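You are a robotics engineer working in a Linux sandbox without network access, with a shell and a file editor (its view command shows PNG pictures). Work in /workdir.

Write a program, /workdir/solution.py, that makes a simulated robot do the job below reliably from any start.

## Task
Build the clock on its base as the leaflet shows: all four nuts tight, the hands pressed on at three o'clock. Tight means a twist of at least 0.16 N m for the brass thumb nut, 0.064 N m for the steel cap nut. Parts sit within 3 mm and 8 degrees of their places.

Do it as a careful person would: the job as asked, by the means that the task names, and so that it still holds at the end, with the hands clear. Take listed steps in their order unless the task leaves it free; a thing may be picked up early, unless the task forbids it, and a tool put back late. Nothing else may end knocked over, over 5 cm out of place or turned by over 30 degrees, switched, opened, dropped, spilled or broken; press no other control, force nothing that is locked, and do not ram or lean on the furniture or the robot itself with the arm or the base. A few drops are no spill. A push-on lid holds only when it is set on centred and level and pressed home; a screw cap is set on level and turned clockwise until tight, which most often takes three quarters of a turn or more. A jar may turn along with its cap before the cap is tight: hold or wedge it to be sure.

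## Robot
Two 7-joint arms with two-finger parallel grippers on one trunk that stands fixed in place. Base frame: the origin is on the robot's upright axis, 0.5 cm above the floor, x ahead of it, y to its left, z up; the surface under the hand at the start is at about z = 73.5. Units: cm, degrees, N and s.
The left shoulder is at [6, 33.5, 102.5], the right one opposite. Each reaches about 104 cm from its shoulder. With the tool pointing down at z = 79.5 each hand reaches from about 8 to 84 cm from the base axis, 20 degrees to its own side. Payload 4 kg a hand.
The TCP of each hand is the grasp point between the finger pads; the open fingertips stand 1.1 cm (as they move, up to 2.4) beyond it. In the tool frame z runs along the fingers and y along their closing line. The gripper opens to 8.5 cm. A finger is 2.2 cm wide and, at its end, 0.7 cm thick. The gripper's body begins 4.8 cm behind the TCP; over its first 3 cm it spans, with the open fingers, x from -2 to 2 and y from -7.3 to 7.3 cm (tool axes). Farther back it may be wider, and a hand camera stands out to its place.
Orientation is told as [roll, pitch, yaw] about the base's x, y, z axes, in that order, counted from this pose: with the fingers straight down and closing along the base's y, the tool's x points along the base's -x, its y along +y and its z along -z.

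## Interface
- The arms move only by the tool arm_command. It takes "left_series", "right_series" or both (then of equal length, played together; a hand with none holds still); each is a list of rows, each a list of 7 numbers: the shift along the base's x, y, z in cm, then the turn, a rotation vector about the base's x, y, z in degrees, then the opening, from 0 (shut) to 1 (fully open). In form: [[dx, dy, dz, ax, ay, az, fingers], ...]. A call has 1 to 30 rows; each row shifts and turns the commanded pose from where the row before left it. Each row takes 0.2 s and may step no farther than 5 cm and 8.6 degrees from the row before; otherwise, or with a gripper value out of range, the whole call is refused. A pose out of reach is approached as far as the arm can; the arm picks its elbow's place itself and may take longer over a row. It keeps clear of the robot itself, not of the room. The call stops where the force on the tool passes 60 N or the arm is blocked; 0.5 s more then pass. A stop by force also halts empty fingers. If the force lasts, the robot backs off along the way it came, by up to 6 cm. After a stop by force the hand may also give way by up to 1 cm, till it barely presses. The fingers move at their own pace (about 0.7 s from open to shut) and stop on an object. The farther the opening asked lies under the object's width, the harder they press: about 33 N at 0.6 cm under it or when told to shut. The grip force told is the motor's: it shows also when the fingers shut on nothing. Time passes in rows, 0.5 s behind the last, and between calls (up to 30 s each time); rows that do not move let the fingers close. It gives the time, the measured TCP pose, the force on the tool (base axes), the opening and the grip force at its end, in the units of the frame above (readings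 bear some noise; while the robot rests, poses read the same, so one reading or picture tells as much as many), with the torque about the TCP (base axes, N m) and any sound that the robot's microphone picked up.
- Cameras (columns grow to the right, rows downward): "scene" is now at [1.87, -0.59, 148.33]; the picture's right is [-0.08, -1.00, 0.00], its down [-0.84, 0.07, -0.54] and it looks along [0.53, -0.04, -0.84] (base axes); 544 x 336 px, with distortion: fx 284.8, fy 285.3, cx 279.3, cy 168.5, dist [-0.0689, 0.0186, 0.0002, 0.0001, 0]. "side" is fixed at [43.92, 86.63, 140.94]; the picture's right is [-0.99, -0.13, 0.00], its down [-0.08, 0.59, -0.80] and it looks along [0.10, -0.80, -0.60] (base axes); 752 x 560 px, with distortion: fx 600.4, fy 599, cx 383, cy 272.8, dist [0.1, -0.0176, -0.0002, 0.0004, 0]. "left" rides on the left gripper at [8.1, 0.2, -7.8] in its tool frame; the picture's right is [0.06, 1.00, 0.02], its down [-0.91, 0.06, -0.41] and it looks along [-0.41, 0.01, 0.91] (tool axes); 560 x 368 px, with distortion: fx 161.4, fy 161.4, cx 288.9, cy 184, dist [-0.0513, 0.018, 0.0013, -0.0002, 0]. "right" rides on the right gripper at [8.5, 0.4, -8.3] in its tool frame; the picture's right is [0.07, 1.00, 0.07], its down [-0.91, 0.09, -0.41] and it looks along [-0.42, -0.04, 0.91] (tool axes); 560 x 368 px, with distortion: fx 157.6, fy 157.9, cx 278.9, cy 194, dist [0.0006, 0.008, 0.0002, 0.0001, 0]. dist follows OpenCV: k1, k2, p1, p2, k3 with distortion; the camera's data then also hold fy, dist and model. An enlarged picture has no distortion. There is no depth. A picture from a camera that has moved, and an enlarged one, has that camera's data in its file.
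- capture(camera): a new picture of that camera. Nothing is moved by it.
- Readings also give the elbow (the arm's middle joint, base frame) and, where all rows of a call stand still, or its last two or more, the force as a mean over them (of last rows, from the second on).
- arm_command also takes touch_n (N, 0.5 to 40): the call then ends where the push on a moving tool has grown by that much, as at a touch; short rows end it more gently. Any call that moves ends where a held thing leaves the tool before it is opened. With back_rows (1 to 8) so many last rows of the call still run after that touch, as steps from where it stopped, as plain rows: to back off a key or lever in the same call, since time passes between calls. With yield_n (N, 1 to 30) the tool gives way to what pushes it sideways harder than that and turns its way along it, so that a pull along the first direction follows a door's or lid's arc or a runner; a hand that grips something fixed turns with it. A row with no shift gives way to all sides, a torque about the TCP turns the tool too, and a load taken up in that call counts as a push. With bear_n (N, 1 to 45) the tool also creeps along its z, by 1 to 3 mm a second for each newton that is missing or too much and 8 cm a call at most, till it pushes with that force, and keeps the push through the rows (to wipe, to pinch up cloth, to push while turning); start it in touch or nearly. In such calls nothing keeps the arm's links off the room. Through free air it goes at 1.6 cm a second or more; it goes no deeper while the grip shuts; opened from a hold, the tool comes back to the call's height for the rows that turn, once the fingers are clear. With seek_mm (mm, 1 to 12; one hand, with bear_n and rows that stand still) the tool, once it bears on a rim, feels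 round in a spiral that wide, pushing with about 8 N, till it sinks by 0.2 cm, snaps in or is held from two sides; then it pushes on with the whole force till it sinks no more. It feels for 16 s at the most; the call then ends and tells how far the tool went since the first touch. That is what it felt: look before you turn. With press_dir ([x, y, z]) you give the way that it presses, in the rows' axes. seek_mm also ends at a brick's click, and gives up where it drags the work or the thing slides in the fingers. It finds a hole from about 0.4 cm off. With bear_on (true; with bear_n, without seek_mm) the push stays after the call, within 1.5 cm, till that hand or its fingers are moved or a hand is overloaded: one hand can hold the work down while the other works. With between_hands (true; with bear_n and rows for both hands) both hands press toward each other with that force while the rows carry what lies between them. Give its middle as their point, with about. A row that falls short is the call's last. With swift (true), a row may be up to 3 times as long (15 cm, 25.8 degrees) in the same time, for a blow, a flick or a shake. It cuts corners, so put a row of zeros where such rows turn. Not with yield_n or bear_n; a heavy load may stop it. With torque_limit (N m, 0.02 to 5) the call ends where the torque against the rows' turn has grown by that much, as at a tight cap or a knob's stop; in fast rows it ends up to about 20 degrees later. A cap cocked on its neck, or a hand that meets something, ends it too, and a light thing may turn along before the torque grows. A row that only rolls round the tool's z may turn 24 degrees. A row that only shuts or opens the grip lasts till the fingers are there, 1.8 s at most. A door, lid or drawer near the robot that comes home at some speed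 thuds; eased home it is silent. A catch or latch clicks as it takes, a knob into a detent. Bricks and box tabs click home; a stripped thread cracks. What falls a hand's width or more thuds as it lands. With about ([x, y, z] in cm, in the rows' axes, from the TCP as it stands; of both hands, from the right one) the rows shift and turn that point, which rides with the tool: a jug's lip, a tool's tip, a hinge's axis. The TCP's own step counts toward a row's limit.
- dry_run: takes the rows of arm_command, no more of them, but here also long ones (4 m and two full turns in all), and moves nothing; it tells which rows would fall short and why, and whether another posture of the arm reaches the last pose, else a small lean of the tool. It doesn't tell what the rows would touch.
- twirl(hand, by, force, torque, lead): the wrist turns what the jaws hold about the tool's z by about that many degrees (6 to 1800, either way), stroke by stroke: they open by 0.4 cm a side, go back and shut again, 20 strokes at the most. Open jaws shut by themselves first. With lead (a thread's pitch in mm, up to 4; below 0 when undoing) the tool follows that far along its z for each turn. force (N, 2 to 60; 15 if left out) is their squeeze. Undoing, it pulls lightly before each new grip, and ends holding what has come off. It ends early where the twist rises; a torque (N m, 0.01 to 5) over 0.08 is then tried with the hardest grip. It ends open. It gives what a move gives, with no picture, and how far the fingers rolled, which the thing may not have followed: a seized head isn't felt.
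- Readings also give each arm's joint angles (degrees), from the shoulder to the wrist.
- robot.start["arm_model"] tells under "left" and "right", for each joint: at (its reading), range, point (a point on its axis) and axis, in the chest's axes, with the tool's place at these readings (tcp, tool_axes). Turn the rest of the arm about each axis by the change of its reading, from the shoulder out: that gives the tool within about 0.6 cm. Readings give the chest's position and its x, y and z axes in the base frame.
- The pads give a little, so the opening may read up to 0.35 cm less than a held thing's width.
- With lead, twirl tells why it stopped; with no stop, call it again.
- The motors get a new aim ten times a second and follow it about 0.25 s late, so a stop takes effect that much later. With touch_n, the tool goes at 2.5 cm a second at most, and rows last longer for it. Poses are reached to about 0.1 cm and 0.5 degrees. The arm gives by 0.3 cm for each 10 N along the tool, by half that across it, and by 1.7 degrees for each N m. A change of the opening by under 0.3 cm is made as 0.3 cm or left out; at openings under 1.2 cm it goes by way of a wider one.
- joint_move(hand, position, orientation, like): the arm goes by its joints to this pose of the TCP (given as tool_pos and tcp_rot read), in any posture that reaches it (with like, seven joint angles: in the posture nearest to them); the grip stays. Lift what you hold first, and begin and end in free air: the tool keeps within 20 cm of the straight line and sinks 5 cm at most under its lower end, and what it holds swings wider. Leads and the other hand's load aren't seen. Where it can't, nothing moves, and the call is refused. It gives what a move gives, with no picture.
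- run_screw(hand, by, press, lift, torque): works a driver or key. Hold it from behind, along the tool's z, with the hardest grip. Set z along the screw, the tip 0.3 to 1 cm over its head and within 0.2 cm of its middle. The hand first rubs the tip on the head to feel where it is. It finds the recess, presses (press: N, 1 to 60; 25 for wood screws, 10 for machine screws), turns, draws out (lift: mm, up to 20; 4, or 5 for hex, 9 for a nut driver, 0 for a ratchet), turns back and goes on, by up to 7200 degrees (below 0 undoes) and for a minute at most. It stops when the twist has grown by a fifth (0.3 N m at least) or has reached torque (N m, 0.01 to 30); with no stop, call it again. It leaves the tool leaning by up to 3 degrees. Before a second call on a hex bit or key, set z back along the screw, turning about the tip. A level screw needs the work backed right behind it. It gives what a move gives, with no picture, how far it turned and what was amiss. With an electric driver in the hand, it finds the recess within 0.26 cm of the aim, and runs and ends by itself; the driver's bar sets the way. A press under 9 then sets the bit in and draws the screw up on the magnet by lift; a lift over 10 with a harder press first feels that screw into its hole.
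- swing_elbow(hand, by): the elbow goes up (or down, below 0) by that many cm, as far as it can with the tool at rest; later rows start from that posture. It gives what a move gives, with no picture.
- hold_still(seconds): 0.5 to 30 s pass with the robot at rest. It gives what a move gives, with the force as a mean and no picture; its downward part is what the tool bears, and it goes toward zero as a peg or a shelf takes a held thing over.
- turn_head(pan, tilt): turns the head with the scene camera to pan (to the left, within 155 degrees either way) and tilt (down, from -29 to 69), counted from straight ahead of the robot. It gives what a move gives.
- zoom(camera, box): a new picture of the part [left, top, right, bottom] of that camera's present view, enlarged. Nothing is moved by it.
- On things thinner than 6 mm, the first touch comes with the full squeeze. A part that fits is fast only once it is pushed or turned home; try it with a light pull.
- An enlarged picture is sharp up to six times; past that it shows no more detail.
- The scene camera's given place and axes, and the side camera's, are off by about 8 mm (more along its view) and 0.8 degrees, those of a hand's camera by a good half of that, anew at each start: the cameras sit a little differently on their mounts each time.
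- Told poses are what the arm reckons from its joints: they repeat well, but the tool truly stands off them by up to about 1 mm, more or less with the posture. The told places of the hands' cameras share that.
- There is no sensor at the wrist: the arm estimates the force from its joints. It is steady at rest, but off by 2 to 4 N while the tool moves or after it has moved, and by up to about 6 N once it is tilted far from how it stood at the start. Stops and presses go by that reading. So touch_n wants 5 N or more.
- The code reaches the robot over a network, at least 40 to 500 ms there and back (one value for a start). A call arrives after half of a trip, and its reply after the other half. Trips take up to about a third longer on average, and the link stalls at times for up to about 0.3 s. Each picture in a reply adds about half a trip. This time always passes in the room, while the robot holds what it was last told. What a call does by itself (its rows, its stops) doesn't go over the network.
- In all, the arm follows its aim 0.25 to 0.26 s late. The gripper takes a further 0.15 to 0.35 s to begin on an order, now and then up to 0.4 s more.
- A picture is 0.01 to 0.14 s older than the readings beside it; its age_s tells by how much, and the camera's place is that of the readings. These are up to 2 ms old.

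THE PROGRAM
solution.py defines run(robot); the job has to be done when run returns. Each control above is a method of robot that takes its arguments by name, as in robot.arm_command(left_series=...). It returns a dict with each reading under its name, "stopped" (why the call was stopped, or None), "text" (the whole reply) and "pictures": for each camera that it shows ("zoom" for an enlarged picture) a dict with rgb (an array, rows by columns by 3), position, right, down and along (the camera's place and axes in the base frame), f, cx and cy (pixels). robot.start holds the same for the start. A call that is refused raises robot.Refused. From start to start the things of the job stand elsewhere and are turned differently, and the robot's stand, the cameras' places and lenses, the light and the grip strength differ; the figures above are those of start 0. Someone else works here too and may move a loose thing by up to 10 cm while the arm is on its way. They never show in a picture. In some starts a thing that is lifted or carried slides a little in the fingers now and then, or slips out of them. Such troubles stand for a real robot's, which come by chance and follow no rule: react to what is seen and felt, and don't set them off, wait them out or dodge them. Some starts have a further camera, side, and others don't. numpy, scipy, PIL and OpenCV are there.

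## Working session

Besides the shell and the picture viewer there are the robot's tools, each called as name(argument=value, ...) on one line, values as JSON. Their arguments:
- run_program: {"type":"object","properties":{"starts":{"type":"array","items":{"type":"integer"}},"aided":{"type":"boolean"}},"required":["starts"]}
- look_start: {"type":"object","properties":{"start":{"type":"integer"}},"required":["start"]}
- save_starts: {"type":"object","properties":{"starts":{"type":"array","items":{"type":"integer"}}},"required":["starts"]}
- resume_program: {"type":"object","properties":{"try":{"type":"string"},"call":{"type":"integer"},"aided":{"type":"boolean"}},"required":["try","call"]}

Start 0 reads:
time: 0.0
left_tool_pos: [52.37, 14.57, 99.4]
left_tcp_rot: [0.0, 0.0, 0.1]
left_force: [0.0, 0.0, 0.0]
left_moment: [0.0, 0.0, 0.0]
left_opening: 8.51
left_grasp_force: 0.2
left_joint angles: [-1.3, 33.7, -39.8, 78.0, 21.5, 75.9, 141.1]
left_elbow: [28.91, 34.2, 137.7]
right_tool_pos: [47.82, -25.81, 99.67]
right_tcp_rot: [0.1, -0.1, 0.0]
right_force: [0.0, 0.0, 0.0]
right_moment: [0.0, 0.0, 0.0]
right_opening: 8.51
right_grasp_force: 0.0
right_joint angles: [-34.2, 37.1, -74.0, 92.2, 36.3, 78.6, 135.8]
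right_elbow: [26.0, -47.79, 136.4]
chest position: [0.01, -0.01, 102.47]
chest axes: [[1.0, 0.0003, 0.0], [-0.0003, 1.0, 0.0], [0.0, 0.0, 1.0]]
head pan, tilt: [-4.5, 57.6]
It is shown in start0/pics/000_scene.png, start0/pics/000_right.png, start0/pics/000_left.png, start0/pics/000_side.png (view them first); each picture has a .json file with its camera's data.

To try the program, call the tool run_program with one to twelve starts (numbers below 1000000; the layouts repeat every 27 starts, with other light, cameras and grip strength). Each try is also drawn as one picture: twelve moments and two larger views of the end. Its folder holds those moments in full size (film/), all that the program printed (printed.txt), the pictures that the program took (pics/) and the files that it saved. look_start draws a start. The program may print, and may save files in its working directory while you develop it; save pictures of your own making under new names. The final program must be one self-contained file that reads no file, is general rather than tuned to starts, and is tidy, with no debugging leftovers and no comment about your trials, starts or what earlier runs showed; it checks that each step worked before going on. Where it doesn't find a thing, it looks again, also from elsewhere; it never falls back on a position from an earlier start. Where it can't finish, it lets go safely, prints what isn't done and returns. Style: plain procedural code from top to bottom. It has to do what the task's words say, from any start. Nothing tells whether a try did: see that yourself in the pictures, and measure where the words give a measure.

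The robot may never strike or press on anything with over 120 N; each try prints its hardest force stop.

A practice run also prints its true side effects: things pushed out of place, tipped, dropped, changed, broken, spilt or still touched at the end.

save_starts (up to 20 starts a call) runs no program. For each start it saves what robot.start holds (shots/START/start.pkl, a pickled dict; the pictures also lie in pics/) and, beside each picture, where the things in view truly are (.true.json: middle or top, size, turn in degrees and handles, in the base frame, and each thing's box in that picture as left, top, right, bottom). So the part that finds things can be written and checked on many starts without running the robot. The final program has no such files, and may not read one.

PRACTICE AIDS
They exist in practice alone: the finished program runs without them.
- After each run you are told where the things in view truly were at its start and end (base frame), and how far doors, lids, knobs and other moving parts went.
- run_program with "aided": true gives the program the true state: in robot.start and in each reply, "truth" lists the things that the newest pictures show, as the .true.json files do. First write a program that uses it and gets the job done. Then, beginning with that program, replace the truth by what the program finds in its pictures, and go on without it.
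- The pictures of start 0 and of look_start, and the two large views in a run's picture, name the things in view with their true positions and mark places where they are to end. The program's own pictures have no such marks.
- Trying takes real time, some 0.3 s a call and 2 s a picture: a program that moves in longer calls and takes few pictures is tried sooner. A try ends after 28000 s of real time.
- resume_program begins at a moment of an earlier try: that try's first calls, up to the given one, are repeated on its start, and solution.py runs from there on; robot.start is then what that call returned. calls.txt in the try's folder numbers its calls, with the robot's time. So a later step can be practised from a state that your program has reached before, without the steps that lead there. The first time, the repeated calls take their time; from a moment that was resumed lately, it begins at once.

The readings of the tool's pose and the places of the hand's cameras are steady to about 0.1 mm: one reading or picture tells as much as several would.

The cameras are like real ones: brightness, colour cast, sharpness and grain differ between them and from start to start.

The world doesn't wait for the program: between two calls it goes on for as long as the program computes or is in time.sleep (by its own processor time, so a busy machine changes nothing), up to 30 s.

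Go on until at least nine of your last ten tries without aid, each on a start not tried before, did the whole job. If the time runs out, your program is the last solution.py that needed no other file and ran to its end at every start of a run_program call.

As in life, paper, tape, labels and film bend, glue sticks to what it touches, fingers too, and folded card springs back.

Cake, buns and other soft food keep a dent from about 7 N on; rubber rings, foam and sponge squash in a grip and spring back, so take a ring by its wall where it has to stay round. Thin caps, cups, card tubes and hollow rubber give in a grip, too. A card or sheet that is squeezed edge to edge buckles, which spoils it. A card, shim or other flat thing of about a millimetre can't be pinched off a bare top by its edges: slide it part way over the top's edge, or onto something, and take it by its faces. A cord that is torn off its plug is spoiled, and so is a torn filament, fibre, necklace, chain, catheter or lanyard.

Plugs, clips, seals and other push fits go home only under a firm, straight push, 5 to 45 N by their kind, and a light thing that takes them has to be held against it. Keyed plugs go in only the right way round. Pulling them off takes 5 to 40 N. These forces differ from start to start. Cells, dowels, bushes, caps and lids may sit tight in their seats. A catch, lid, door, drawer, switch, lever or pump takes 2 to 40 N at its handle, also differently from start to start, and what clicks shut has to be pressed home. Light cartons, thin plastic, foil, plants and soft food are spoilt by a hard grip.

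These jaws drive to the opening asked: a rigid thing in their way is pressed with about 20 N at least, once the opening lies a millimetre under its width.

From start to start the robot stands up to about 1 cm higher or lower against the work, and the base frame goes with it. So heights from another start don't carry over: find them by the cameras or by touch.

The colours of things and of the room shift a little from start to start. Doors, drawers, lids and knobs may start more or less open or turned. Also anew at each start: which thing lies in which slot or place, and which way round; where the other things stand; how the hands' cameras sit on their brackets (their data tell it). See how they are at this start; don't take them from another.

```bash
cd /workdir; ls -laR . | head -50; cat start0/pics/*.json; nproc; python3 -c "import cv2, scipy, numpy; print(cv2.__version__, scipy.__version__, numpy.__version__)"
```

```text
.:
total 16
drwxr-xr-x  4 agent agent 4096 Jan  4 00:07 .
drwxr-xr-x 22 root  root  4096 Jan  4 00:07 ..
drwxr-xr-x  2 agent agent 4096 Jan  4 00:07 pics
drwxr-xr-x  3 agent agent 4096 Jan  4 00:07 start0

./pics:
total 8
drwxr-xr-x 2 agent agent 4096 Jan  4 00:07 .
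drwxr-xr-x 4 agent agent 4096 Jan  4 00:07 ..

./start0:
total 12
drwxr-xr-x 3 agent agent 4096 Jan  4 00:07 .
drwxr-xr-x 4 agent agent 4096 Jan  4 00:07 ..
drwxr-xr-x 2 agent agent 4096 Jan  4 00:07 pics

./start0/pics:
total 1520
drwxr-xr-x 2 agent agent   4096 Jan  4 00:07 .
drwxr-xr-x 3 agent agent   4096 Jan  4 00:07 ..
-rw-r--r-- 1 agent agent    269 Jan  1  1970 000_left.json
-rw-r--r-- 1 agent agent 359405 Jan  1  1970 000_left.png
-rw-r--r-- 1 agent agent    274 Jan  1  1970 000_right.json
-rw-r--r-- 1 agent agent 272250 Jan  1  1970 000_right.png
-rw-r--r-- 1 agent agent    273 Jan  1  1970 000_scene.json
-rw-r--r-- 1 agent agent 281920 Jan  1  1970 000_scene.png
-rw-r--r-- 1 agent agent    273 Jan  1  1970 000_side.json
-rw-r--r-- 1 agent agent 610816 Jan  1  1970 000_side.png
{"position": [44.29, 14.78, 107.21], "right": [-0.0606, 0.998, -0.0161], "down": [0.91, 0.0618, 0.4099], "along": [0.41, 0.0103, -0.912], "f": 161.4, "cx": 288.9, "cy": 184.0, "fy": 161.4, "dist": [-0.0513, 0.018, 0.0013, -0.0002, 0], "model": "radial", "age_s": 0.022}{"position": [39.29, -25.58, 107.94], "right": [-0.0654, 0.9954, -0.0708], "down": [0.9065, 0.089, 0.4126], "along": [0.4171, -0.0373, -0.9082], "f": 157.6, "cx": 278.9, "cy": 194.0, "fy": 157.9, "dist": [0.0006, 0.008, 0.0002, 0.0001, 0], "model": "radial", "age_s": 0.034}{"position": [1.87, -0.59, 148.33], "right": [-0.0781, -0.9969, 0.0], "down": [-0.8422, 0.066, -0.5351], "along": [0.5335, -0.0418, -0.8448], "f": 284.8, "cx": 279.3, "cy": 168.5, "fy": 285.3, "dist": [-0.0689, 0.0186, 0.0002, 0.0001, 0], "model": "radial", "age_s": 0.042}{"position": [43.92, 86.63, 140.94], "right": [-0.9917, -0.1289, 0.0], "down": [-0.0769, 0.5915, -0.8026], "along": [0.1035, -0.7959, -0.5965], "f": 600.4, "cx": 383.0, "cy": 272.8, "fy":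 599.0, "dist": [0.1, -0.0176, -0.0002, 0.0004, 0], "model": "radial", "age_s": 0.106}2
4.12.0 1.16.1 2.3.5
```

View /workdir/start0/pics/000_scene.png

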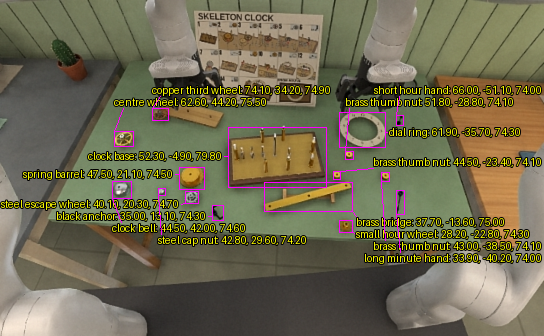

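View /workdir/start0/pics/000_right.png

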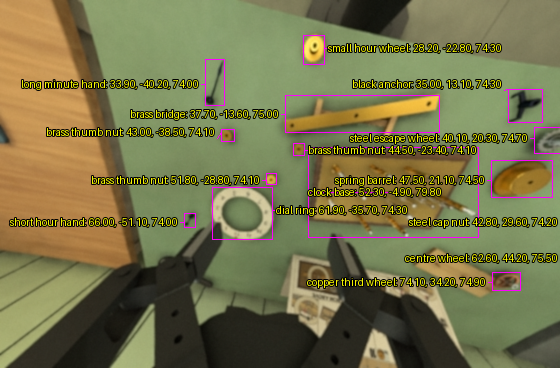

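View /workdir/start0/pics/000_left.png

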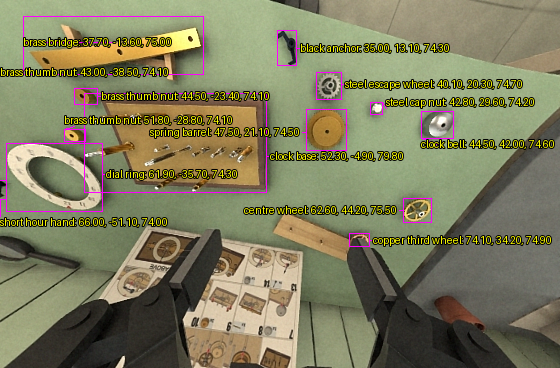

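View /workdir/start0/pics/000_side.png

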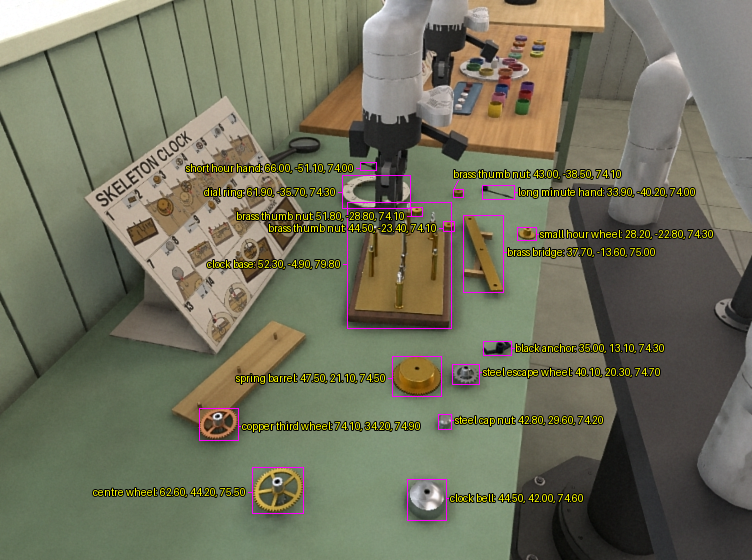

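```bash
cd /workdir; cat > solution.py <<'E'
import numpy as np
from PIL import Image
def run(robot):
    s=robot.start
    for k,v in s.items():
        if k!='pictures': print(k,':',v)
    for i,b in enumerate([[185,0,335,115],[190,15,260,65],[255,15,325,65],[190,50,260,110],[255,50,325,110],[220,115,340,195]]):
        r=robot.zoom(camera='scene',box=b)
        print(r['text'], {k:v for k,v in r['pictures']['zoom'].items() if k!='rgb'}, r['pictures']['zoom']['rgb'].shape)
    for b in [[80,90,340,360],[330,190,470,340],[380,330,520,440],[170,380,330,520],[400,470,460,530],[330,150,550,250]]:
        r=robot.zoom(camera='side',box=b)
E
```

```text
(no output)
```

run_program(starts=[0], aided=true)

```text
start 0: the program ran to its end; ended at 7 s after 12 calls; force stops 0; side effects: none; picture: runs/001_start0/film.png
truly, at the start (base frame, cm): clock base middle [52.3, -4.9, 79.8], turned 92.0 degrees; spring barrel middle [47.5, 21.1, 74.5], turned -146.0 degrees; centre wheel middle [62.6, 44.2, 75.5], turned 162.0 degrees; copper third wheel middle [74.1, 34.2, 74.9], turned 156.0 degrees; steel escape wheel middle [40.1, 20.3, 74.7], turned 160.0 degrees; black anchor middle [35.0, 13.1, 74.3], turned 121.0 degrees; brass bridge middle [37.7, -13.6, 75.0], turned 102.0 degrees; clock bell middle [44.5, 42.0, 74.6], turned -99.0 degrees; small hour wheel middle [28.2, -22.8, 74.3], turned -80.0 degrees; dial ring middle [61.9, -35.7, 74.3], turned -105.0 degrees; brass thumb nut middle [44.5, -23.4, 74.1], turned -113.0 degrees; brass thumb nut middle [51.8, -28.8, 74.1], turned -22.0 degrees; brass thumb nut middle [43.0, -38.5, 74.1], turned -46.0 degrees; short hour hand middle [66.0, -51.1, 74.0], turned -35.0 degrees; long minute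 hand middle [33.9, -40.2, 74.0], turned 64.0 degrees; steel cap nut middle [42.8, 29.6, 74.2], turned 51.0 degrees
truly, at the end (base frame, cm): clock base middle [52.3, -4.9, 79.8], turned 92.0 degrees; spring barrel middle [47.5, 21.1, 74.5], turned -146.0 degrees; centre wheel middle [62.6, 44.2, 75.5], turned 162.0 degrees; copper third wheel middle [74.1, 34.2, 74.9], turned 156.0 degrees; steel escape wheel middle [40.1, 20.3, 74.7], turned 160.0 degrees; black anchor middle [35.0, 13.1, 74.3], turned 121.0 degrees; brass bridge middle [37.7, -13.6, 75.0], turned 102.0 degrees; clock bell middle [44.5, 42.0, 74.6], turned -99.0 degrees; small hour wheel middle [28.2, -22.8, 74.3], turned -80.0 degrees; dial ring middle [61.9, -35.7, 74.3], turned -105.0 degrees; brass thumb nut middle [44.5, -23.4, 74.1], turned -113.0 degrees; brass thumb nut middle [51.8, -28.8, 74.1], turned -22.0 degrees; brass thumb nut middle [43.0, -38.5, 74.1], turned -46.0 degrees; short hour hand middle [66.0, -51.1, 74.0], turned -35.0 degrees; long minute hand middle [33.9, -40.2, 74.0], turned 64.0 degrees; steel cap nut middle [42.8, 29.6, 74.2], turned 51.0 degrees
ght': {'at': [-34.19, 37.11, -74.02, 92.15, 36.26, 78.62, 135.75], 'range': [[-175.0, 175.0], [-126.0, 126.0], [-175.0, 175.0], [2.0, 145.0], [-175.0, 175.0], [-117.0, 117.0], [-175.0, 175.0]], 'point': [[6.0, -33.0, -12.84], [5.7, -33.44, 0.0], [15.84, -41.11, 16.78], [26.03, -47.82, 33.92], [40.37, -33.14, 30.21], [47.8, -25.88, 28.13], [47.81, -25.85, 11.39]], 'axis': [[0.0, 0.0, 1.0], [0.5619, 0.8272, 0.0], [-0.4991, 0.3391, -0.7975], [-0.4794, 0.6585, 0.5801], [-0.7026, -0.6841, 0.1959], [-0.6976, 0.7165, 0.0002], [-0.0009, -0.0011, 1.0]], 'slides': [False, False, False, False, False, False, False], 'tcp': [47.82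, -25.83, -2.82], 'tool_axes': [[-1.0, 0.0003, -0.0009], [0.0003, 1.0, 0.0011], [0.0009, 0.0011, -1.0]]}}
2.78 times; it has an f, cx and cy of its own {'position': array([  1.87,  -0.59, 148.33]), 'right': array([-0.0784, -0.9969,  0.    ]), 'down': array([-0.8422,  0.0663, -0.5351]), 'along': array([ 0.5335, -0.042 , -0.8448]), 'f': 791.2, 'cx': 327.5, 'cy': 481.4, 'age_s': 0.028} (333, 544, 3)
6.29 times; it has an f, cx and cy of its own {'position': array([  1.87,  -0.59, 148.33]), 'right': array([-0.0784, -0.9969,  0.    ]), 'down': array([-0.8422,  0.0662, -0.5351]), 'along': array([ 0.5335, -0.042 , -0.8448]), 'f': 1790.6, 'cx': 621.3, 'cy': 988.4, 'age_s': 0.031} (333, 544, 3)
6.37 times; it has an f, cx and cy of its own {'position': array([  1.87,  -0.59, 148.33]), 'right': array([-0.0784, -0.9969,  0.    ]), 'down': array([-0.8422,  0.0662, -0.5351]), 'along': array([ 0.5335, -0.042 , -0.8448]), 'f': 1814.6, 'cx': 202.4, 'cy': 997.2, 'age_s': 0.047} (333, 544, 3)
5.38 times; it has an f, cx and cy of its own {'position': array([  1.87,  -0.59, 148.33]), 'right': array([-0.0784, -0.9969,  0.    ]), 'down': array([-0.8422,  0.0662, -0.5351]), 'along': array([ 0.5335, -0.042 , -0.8448]), 'f': 1531.9, 'cx': 568.6, 'cy': 648.1, 'age_s': 0.023} (333, 544, 3)
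5.42 times; it has an f, cx and cy of its own {'position': array([  1.87,  -0.59, 148.33]), 'right': array([-0.0784, -0.9969,  0.    ]), 'down': array([-0.8422,  0.0662, -0.5351]), 'along': array([ 0.5335, -0.042 , -0.8448]), 'f': 1545.0, 'cx': 212.9, 'cy': 650.3, 'age_s': 0.019} (333, 544, 3)
4.15 times; it has an f, cx and cy of its own {'position': array([  1.87,  -0.59, 148.33]), 'right': array([-0.0784, -0.9969,  0.    ]), 'down': array([-0.8422,  0.0662, -0.5351]), 'along': array([ 0.5335, -0.042 , -0.8448]), 'f': 1180.7, 'cx': 269.0, 'cy': 222.6, 'age_s': 0.018} (333, 544, 3)
```

save_starts(starts=[0,1,2,3,4,5,6,7,8,9,10,11,12,13])

```text
shots/0: start.pkl, pics/000_scene.true.json, pics/000_right.true.json, pics/000_left.true.json, pics/000_side.true.json
shots/1: start.pkl, pics/000_scene.true.json, pics/000_right.true.json, pics/000_left.true.json, pics/000_side.true.json
shots/2: start.pkl, pics/000_scene.true.json, pics/000_right.true.json, pics/000_left.true.json, pics/000_side.true.json
shots/3: start.pkl, pics/000_scene.true.json, pics/000_right.true.json, pics/000_left.true.json, pics/000_side.true.json
shots/4: start.pkl, pics/000_scene.true.json, pics/000_right.true.json, pics/000_left.true.json, pics/000_side.true.json
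shots/5: start.pkl, pics/000_scene.true.json, pics/000_right.true.json, pics/000_left.true.json, pics/000_side.true.json
shots/6: start.pkl, pics/000_scene.true.json, pics/000_right.true.json, pics/000_left.true.json, pics/000_side.true.json
shots/7: start.pkl, pics/000_scene.true.json, pics/000_right.true.json, pics/000_left.true.json, pics/000_side.true.json
shots/8: start.pkl, pics/000_scene.true.json, pics/000_right.true.json, pics/000_left.true.json, pics/000_side.true.json
shots/9: start.pkl, pics/000_scene.true.json, pics/000_right.true.json, pics/000_left.true.json, pics/000_side.true.json
shots/10: start.pkl, pics/000_scene.true.json, pics/000_right.true.json, pics/000_left.true.json, pics/000_side.true.json
shots/11: start.pkl, pics/000_scene.true.json, pics/000_right.true.json, pics/000_left.true.json, pics/000_side.true.json
shots/12: start.pkl, pics/000_scene.true.json, pics/000_right.true.json, pics/000_left.true.json, pics/000_side.true.json
shots/13: start.pkl, pics/000_scene.true.json, pics/000_right.true.json, pics/000_left.true.json, pics/000_side.true.json
```

```bash
cd /workdir; ls -R runs/001_start0 | head -70; cat runs/001_start0/printed.txt | cut -c1-6000; cat shots/0/pics/000_scene.true.json
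```

```text
runs/001_start0:
calls.txt
film
film.png
pics
printed.txt
solution.py

runs/001_start0/film:
00_0s.png
01_0s.png
02_0s.png
03_5s.png
04_5s.png
05_5s.png
06_5s.png
07_5s.png
08_5s.png
09_7s.png
10_7s.png
11_7s.png

runs/001_start0/pics:
000_left.json
000_left.png
000_right.json
000_right.png
000_scene.json
000_scene.png
000_side.json
000_side.png
001_zoom.json
001_zoom.png
002_zoom.json
002_zoom.png
003_zoom.json
003_zoom.png
004_zoom.json
004_zoom.png
005_zoom.json
005_zoom.png
006_zoom.json
006_zoom.png
007_zoom.json
007_zoom.png
008_zoom.json
008_zoom.png
009_zoom.json
009_zoom.png
010_zoom.json
010_zoom.png
012_zoom.json
012_zoom.png
013_zoom.json
013_zoom.png
stopped : None
text : time: 0.0
left_tool_pos: [52.37, 14.57, 99.4]
left_tcp_rot: [0.0, 0.0, 0.1]
left_force: [0.0, 0.0, 0.0]
left_moment: [0.0, 0.0, 0.0]
left_opening: 8.51
left_grasp_force: 0.2
left_joint angles: [-1.3, 33.7, -39.8, 78.0, 21.5, 75.9, 141.1]
left_elbow: [28.91, 34.2, 137.7]
right_tool_pos: [47.82, -25.81, 99.67]
right_tcp_rot: [0.1, -0.1, 0.0]
right_force: [0.0, 0.0, 0.0]
right_moment: [0.0, 0.0, 0.0]
right_opening: 8.51
right_grasp_force: 0.0
right_joint angles: [-34.2, 37.1, -74.0, 92.2, 36.3, 78.6, 135.8]
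right_elbow: [26.0, -47.79, 136.4]
chest position: [0.01, -0.01, 102.47]
chest axes: [[1.0, 0.0003, 0.0], [-0.0003, 1.0, 0.0], [0.0, 0.0, 1.0]]
head pan, tilt: [-4.5, 57.6]
time : 0.0
left_tool_pos : [52.37, 14.57, 99.4]
left_tcp_rot : [0.0, 0.0, 0.1]
left_force : [0.0, 0.0, 0.0]
left_moment : [0.0, 0.0, 0.0]
left_opening : 8.51
left_grasp_force : 0.2
left_joint angles : [-1.3, 33.7, -39.8, 78.0, 21.5, 75.9, 141.1]
left_elbow : [28.91, 34.2, 137.7]
right_tool_pos : [47.82, -25.81, 99.67]
right_tcp_rot : [0.1, -0.1, 0.0]
right_force : [0.0, 0.0, 0.0]
right_moment : [0.0, 0.0, 0.0]
right_opening : 8.51
right_grasp_force : 0.0
right_joint angles : [-34.2, 37.1, -74.0, 92.2, 36.3, 78.6, 135.8]
right_elbow : [26.0, -47.79, 136.4]
chest position : [0.01, -0.01, 102.47]
chest axes : [[1.0, 0.0003, 0.0], [-0.0003, 1.0, 0.0], [0.0, 0.0, 1.0]]
head pan, tilt : [-4.5, 57.6]
truth : [{'name': 'clock base', 'centre': [52.3, -4.9, 79.8], 'size': [29.0, 17.5, 12.6], 'yaw': 92.0, 'tilt': 0, 'foot_top_z': [73.5, 86.1]}, {'name': 'spring barrel', 'centre': [47.5, 21.1, 74.5], 'size': [7.3, 7.3, 2.0], 'yaw': -146.0, 'tilt': 0, 'foot_top_z': [73.5, 75.5]}, {'name': 'centre wheel', 'centre': [62.6, 44.2, 75.5], 'size': [5.7, 5.7, 4.0], 'yaw': 162.0, 'tilt': 0, 'foot_top_z': [73.5, 77.5]}, {'name': 'copper third wheel', 'centre': [74.1, 34.2, 74.9], 'size': [4.9, 4.9, 2.6], 'yaw': 156.0, 'tilt': 4, 'foot_top_z': [73.4, 76.4]}, {'name': 'steel escape wheel', 'centre': [40.1, 20.3, 74.7], 'size': [3.5, 3.5, 2.4], 'yaw': 160.0, 'tilt': 0, 'foot_top_z': [73.5, 75.9]}, {'name': 'black anchor', 'centre': [35.0, 13.1, 74.3], 'size': [2.2, 4.7, 1.5], 'yaw': 121.0, 'tilt': 0, 'foot_top_z': [73.5, 75.0]}, {'name': 'brass bridge', 'centre': [37.7, -13.6, 75.0], 'size': [26.2, 2.2, 0.5], 'yaw': 102.0, 'tilt':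 0, 'foot_top_z': [74.7, 75.2]}, {'name': 'clock bell', 'centre': [44.5, 42.0, 74.6], 'size': [4.8, 4.8, 2.1], 'yaw': -99.0, 'tilt': 0, 'foot_top_z': [73.5, 75.6]}, {'name': 'small hour wheel', 'centre': [28.2, -22.8, 74.3], 'size': [3.3, 3.3, 1.6], 'yaw': -80.0, 'tilt': 0, 'foot_top_z': [73.5, 75.1]}, {'name': 'dial ring', 'centre': [61.9, -35.7, 74.3], 'size': [15.6, 15.6, 1.5], 'yaw': -105.0, 'tilt': 0, 'foot_top_z': [73.5, 75.0]}, {'name': 'brass thumb nut', 'centre': [44.5, -23.4, 74.1], 'size': [2.3, 2.3, 1.1], 'yaw': -113.0, 'tilt': 0, 'foot_top_z': [73.5, 74.6]}, {'name': 'brass thumb nut', 'centre': [51.8, -28.8, 74.1], 'size': [2.3, 2.3, 1.1], 'yaw': -22.0, 'tilt': 0, 'foot_top_z': [73.5, 74.6]}, {'name': 'brass thumb nut', 'centre': [43.0, -38.5, 74.1], 'size': [2.3, 2.3, 1.1], 'yaw': -46.0, 'tilt': 0, 'foot_top_z': [73.5, 74.6]}, {'name': 'short hour hand', 'centre': [66.0, -51.1, 74.0], 'size': [5.8, 1.5, 0.9], 'yaw': -35.0, 'tilt': 0, 'foot_top_z': [73.5, 74.4]}, {'name': 'long minute hand', 'centre': [33.9, -40.2, 74.0], 'size': [1.5, 7.9, 0.9], 'yaw': 64.0, 'tilt': 0, 'foot_top_z': [73.5, 74.4]}, {'name': 'steel cap nut', 'centre': [42.8, 29.6, 74.2], 'size': [1.8, 1.8, 1.4], 'yaw': 51.0, 'tilt': 0, 'foot_top_z': [73.5, 74.9]}]
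arm_model : {'left': {'at': [-1.32, 33.65, -39.8, 77.95, 21.47, 75.95, 141.08], 'range': [[-175.0, 175.0], [-126.0, 126.0], [-175.0, 175.0], [2.0, 145.0], [-175.0, 175.0], [-117.0, 117.0], [-175.0, 175.0]], 'point': [[6.0, 33.0, -12.84], [5.99, 33.54, 0.0], [17.63, 34.44, 17.51], [28.96, 34.21, 35.25], [44.37, 21.03, 30.42], [52.36, 14.57, 27.85], [52.36, 14.56, 11.1]], 'axis': [[0.0, 0.0, -1.0], [-0.023, 0.9997, 0.0], [0.554, 0.0128, 0.8324], [0.5149, 0.7804, -0.3547], [0.7554, -0.6087, -0.2426], [0.6275, 0.7786, 0.0004], [0.0003, 0.0002, -1.0]], 'slides': [False, False, False, False, False, False, False], 'tcp': [52.36, 14.56, -3.1], 'tool_axes': [[-1.0, -0.0009, -0.0003], [-0.0009, 1.0, 0.0002], [0.0003, 0.0002, -1.0]]}, 'right': {'at': [-34.19, 37.11, -74.02, 92.15, 36.26, 78.62, 135.75], 'range': [[-175.0, 175.0], [-126.0, 126.0], [-175.0, 175.0], [2.0, 145.0], [-175.0, 175.0], [-117.0, 117.0], [-175.0, 175.0]], 'point': [[6.0, -33.0, -12.84], [5.7, -33.44, 0.0], [15.84, -41.11, 16.78], [26.03, -47.82, 33.92], [40.37, -33.14, 30.21], [47.8, -25.88, 28.13], [47.81, -25.85, 11.39]], 'axis': [[0.0, 0.0, 1.0], [0.5619, 0.8272, 0.0], [-0.4991, 0.3391, -0.7975], [-0.4794, 0.6585, 0.5801], [-0.7026, -0.6841, 0.1959], [-0.6976, 0.7165, 0.0002], [-0.0009, -0.0011, 1.0]], 'slides': [False, False, False, False, False, False, False], 'tcp': [47.82, -25.83, -2.82], 'tool_axes': [[-1.0, 0.0003, -0.0009], [0.0003, 1.0, 0.0011], [0.0009, 0.0011, -1.0]]}}
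2.78 times; it has an f, cx and cy of its own {'position': array([  1.87,  -0.59, 148.33]), 'right': array([-0.0784, -0.9969,  0.    ]), 'down': array([-0.8422,  0.0663, -0.5351]), 'along': array([ 0.5335, -0.042 , -0.8448]), 'f': 791.2, 'cx': 327.5, 'cy': 481.4, 'age_s': 0.028} (333, 544, 3)
6.29 times; it has an f, cx and cy of its own {'position': array([  1.87,  -0.59, 148.33]), 'right': array([-0.0784, -0.9969,  0.    ]), 'down': array([-0.8422,  0.0662, -0.5351]), 'along': array([ 0.5335, -0.042 , -0.8448]), 'f': 1790.6, 'cx': 621.3, 'cy': 988.4, 'age_s': 0.031} (333, 544, 3)
6.37 times; it has an f, cx and cy of its own {'position': array([  1.87,  -0.59, 148.33]), 'right': array([-0.0784, -0.9969,  0.    ]), 'down': array([-0.8422,  0.0662, -0.5351]), 'along': array([ 0.5335, -0.042 , -0.8448]), 'f': 1814.6, 'cx': 202.4, 'cy': 997.2, 'age_s': 0.047} (333, 544, 3)
5.38 times; it has an f, cx and cy of its own {'position': array([  1.87,  -0.59, 148.33]), 'right': array([-0.0784, -0.9969,  0.    ]), 'down': array([-0.8422,  0.0662, -0.5351]), 'along': array([ 0.5335, -0.042 , -0.8448]), 'f': 1531.9, 'cx': 568.6, 'cy': 648.1, 'age_s': 0.023} (333, 544, 3)
5.42 times; it has an f, cx and cy of its own {'position': array([  1.87,  -0.59, 148.33]), 'right': array([-0.0784, -0.9969,  0.    ]), 'down': array([-0.8422,  0.0662, -0.5351]), 'along': array([ 0.5335, -0.042 , -0.8448]), 'f': 1545.0, 'cx': 212.9, 'cy': 650.3, 'age_s': 0.019} (333, 544, 3)
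4.15 times; it has an f, cx and cy of its own {'position': array([  1.87,  -0.59, 148.33]), 'right': array([-0.0784, -0.9969,  0.    ]), 'down': array([-0.8422,  0.0662, -0.5351]), 'along': array([ 0.5335, -0.042 , -0.8448]), 'f': 1180.7, 'cx': 269.0, 'cy': 222.6, 'age_s': 0.018} (333, 544, 3)
{"time_s": 0.0, "things": [{"name": "clock base", "centre": [52.3, -4.9, 79.8], "size": [29.0, 17.5, 12.6], "yaw": 92.0, "tilt": 0, "foot_top_z": [73.5, 86.1], "box": [228, 127, 326, 187]}, {"name": "spring barrel", "centre": [47.5, 21.1, 74.5], "size": [7.3, 7.3, 2.0], "yaw": -146.0, "tilt": 0, "foot_top_z": [73.5, 75.5], "box": [179, 167, 204, 189]}, {"name": "centre wheel", "centre": [62.6, 44.2, 75.5], "size": [5.7, 5.7, 4.0], "yaw": 162.0, "tilt": 0, "foot_top_z": [73.5, 77.5], "box": [114, 131, 133, 146]}, {"name": "copper third wheel", "centre": [74.1, 34.2, 74.9], "size": [4.9, 4.9, 2.6], "yaw": 156.0, "tilt": 4, "foot_top_z": [73.4, 76.4], "box": [152, 108, 168, 120]}, {"name": "steel escape wheel", "centre": [40.1, 20.3, 74.7], "size": [3.5, 3.5, 2.4], "yaw": 160.0, "tilt": 0, "foot_top_z": [73.5, 75.9], "box": [185, 191, 198, 203]}, {"name": "black anchor", "centre": [35.0, 13.1, 74.3], "size": [2.2, 4.7, 1.5], "yaw": 121.0, "tilt": 0, "foot_top_z": [73.5, 75.0], "box": [212, 205, 223, 220]}, {"name": "brass bridge", "centre": [37.7, -13.6, 75.0], "size": [26.2, 2.2, 0.5], "yaw": 102.0, "tilt": 0, "foot_top_z": [74.7, 75.2], "box": [264, 182, 352, 211]}, {"name": "clock bell", "centre": [44.5, 42.0, 74.6], "size": [4.8, 4.8, 2.1], "yaw": -99.0, "tilt": 0, "foot_top_z": [73.5, 75.6], "box": [112, 181, 131, 198]}, {"name": "small hour wheel", "centre": [28.2, -22.8, 74.3], "size": [3.3, 3.3, 1.6], "yaw": -80.0, "tilt": 0, "foot_top_z": [73.5, 75.1], "box": [339, 220, 352,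 232]}, {"name": "dial ring", "centre": [61.9, -35.7, 74.3], "size": [15.6, 15.6, 1.5], "yaw": -105.0, "tilt": 0, "foot_top_z": [73.5, 75.0], "box": [339, 112, 385, 147]}, {"name": "brass thumb nut", "centre": [44.5, -23.4, 74.1], "size": [2.3, 2.3, 1.1], "yaw": -113.0, "tilt": 0, "foot_top_z": [73.5, 74.6], "box": [333, 171, 340, 179]}, {"name": "brass thumb nut", "centre": [51.8, -28.8, 74.1], "size": [2.3, 2.3, 1.1], "yaw": -22.0, "tilt": 0, "foot_top_z": [73.5, 74.6], "box": [345, 151, 353, 159]}, {"name": "brass thumb nut", "centre": [43.0, -38.5, 74.1], "size": [2.3, 2.3, 1.1], "yaw": -46.0, "tilt": 0, "foot_top_z": [73.5, 74.6], "box": [381, 172, 389, 181]}, {"name": "short hour hand", "centre": [66.0, -51.1, 74.0], "size": [5.8, 1.5, 0.9], "yaw": -35.0, "tilt": 0, "foot_top_z": [73.5, 74.4], "box": [396, 115, 403, 125]}, {"name": "long minute hand", "centre": [33.9, -40.2, 74.0], "size": [1.5, 7.9, 0.9], "yaw": 64.0, "tilt": 0, "foot_top_z": [73.5, 74.4], "box": [396, 190, 404, 214]}, {"name": "steel cap nut", "centre": [42.8, 29.6, 74.2], "size": [1.8, 1.8, 1.4], "yaw": 51.0, "tilt": 0, "foot_top_z": [73.5, 74.9], "box": [158, 188, 165, 195]}]}
```

```bash
cd /workdir; cat > mont.py <<'E'
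import sys
from PIL import Image
def mont(files,out,cols=2,scale=1.0):
    ims=[Image.open(f).convert('RGB') for f in files]
    ims=[i.resize((int(i.width*scale),int(i.height*scale)),Image.LANCZOS) for i in ims]
    w=max(i.width for i in ims);h=max(i.height for i in ims)
    rows=(len(ims)+cols-1)//cols
    M=Image.new('RGB',(w*cols,h*rows))
    for k,i in enumerate(ims): M.paste(i,((k%cols)*w,(k//cols)*h))
    M.save(out)
if __name__=='__main__':
    mont(sys.argv[4:],sys.argv[1],int(sys.argv[2]),float(sys.argv[3]))
E
P=runs/001_start0/pics; python3 mont.py /tmp/a.png 2 1.5 $P/00[2-5]_zoom.png;  python3 mont.py /tmp/b.png 2 1 $P/00[16789]_zoom.png $P/01*zoom.png
```

```text
(no output)
```

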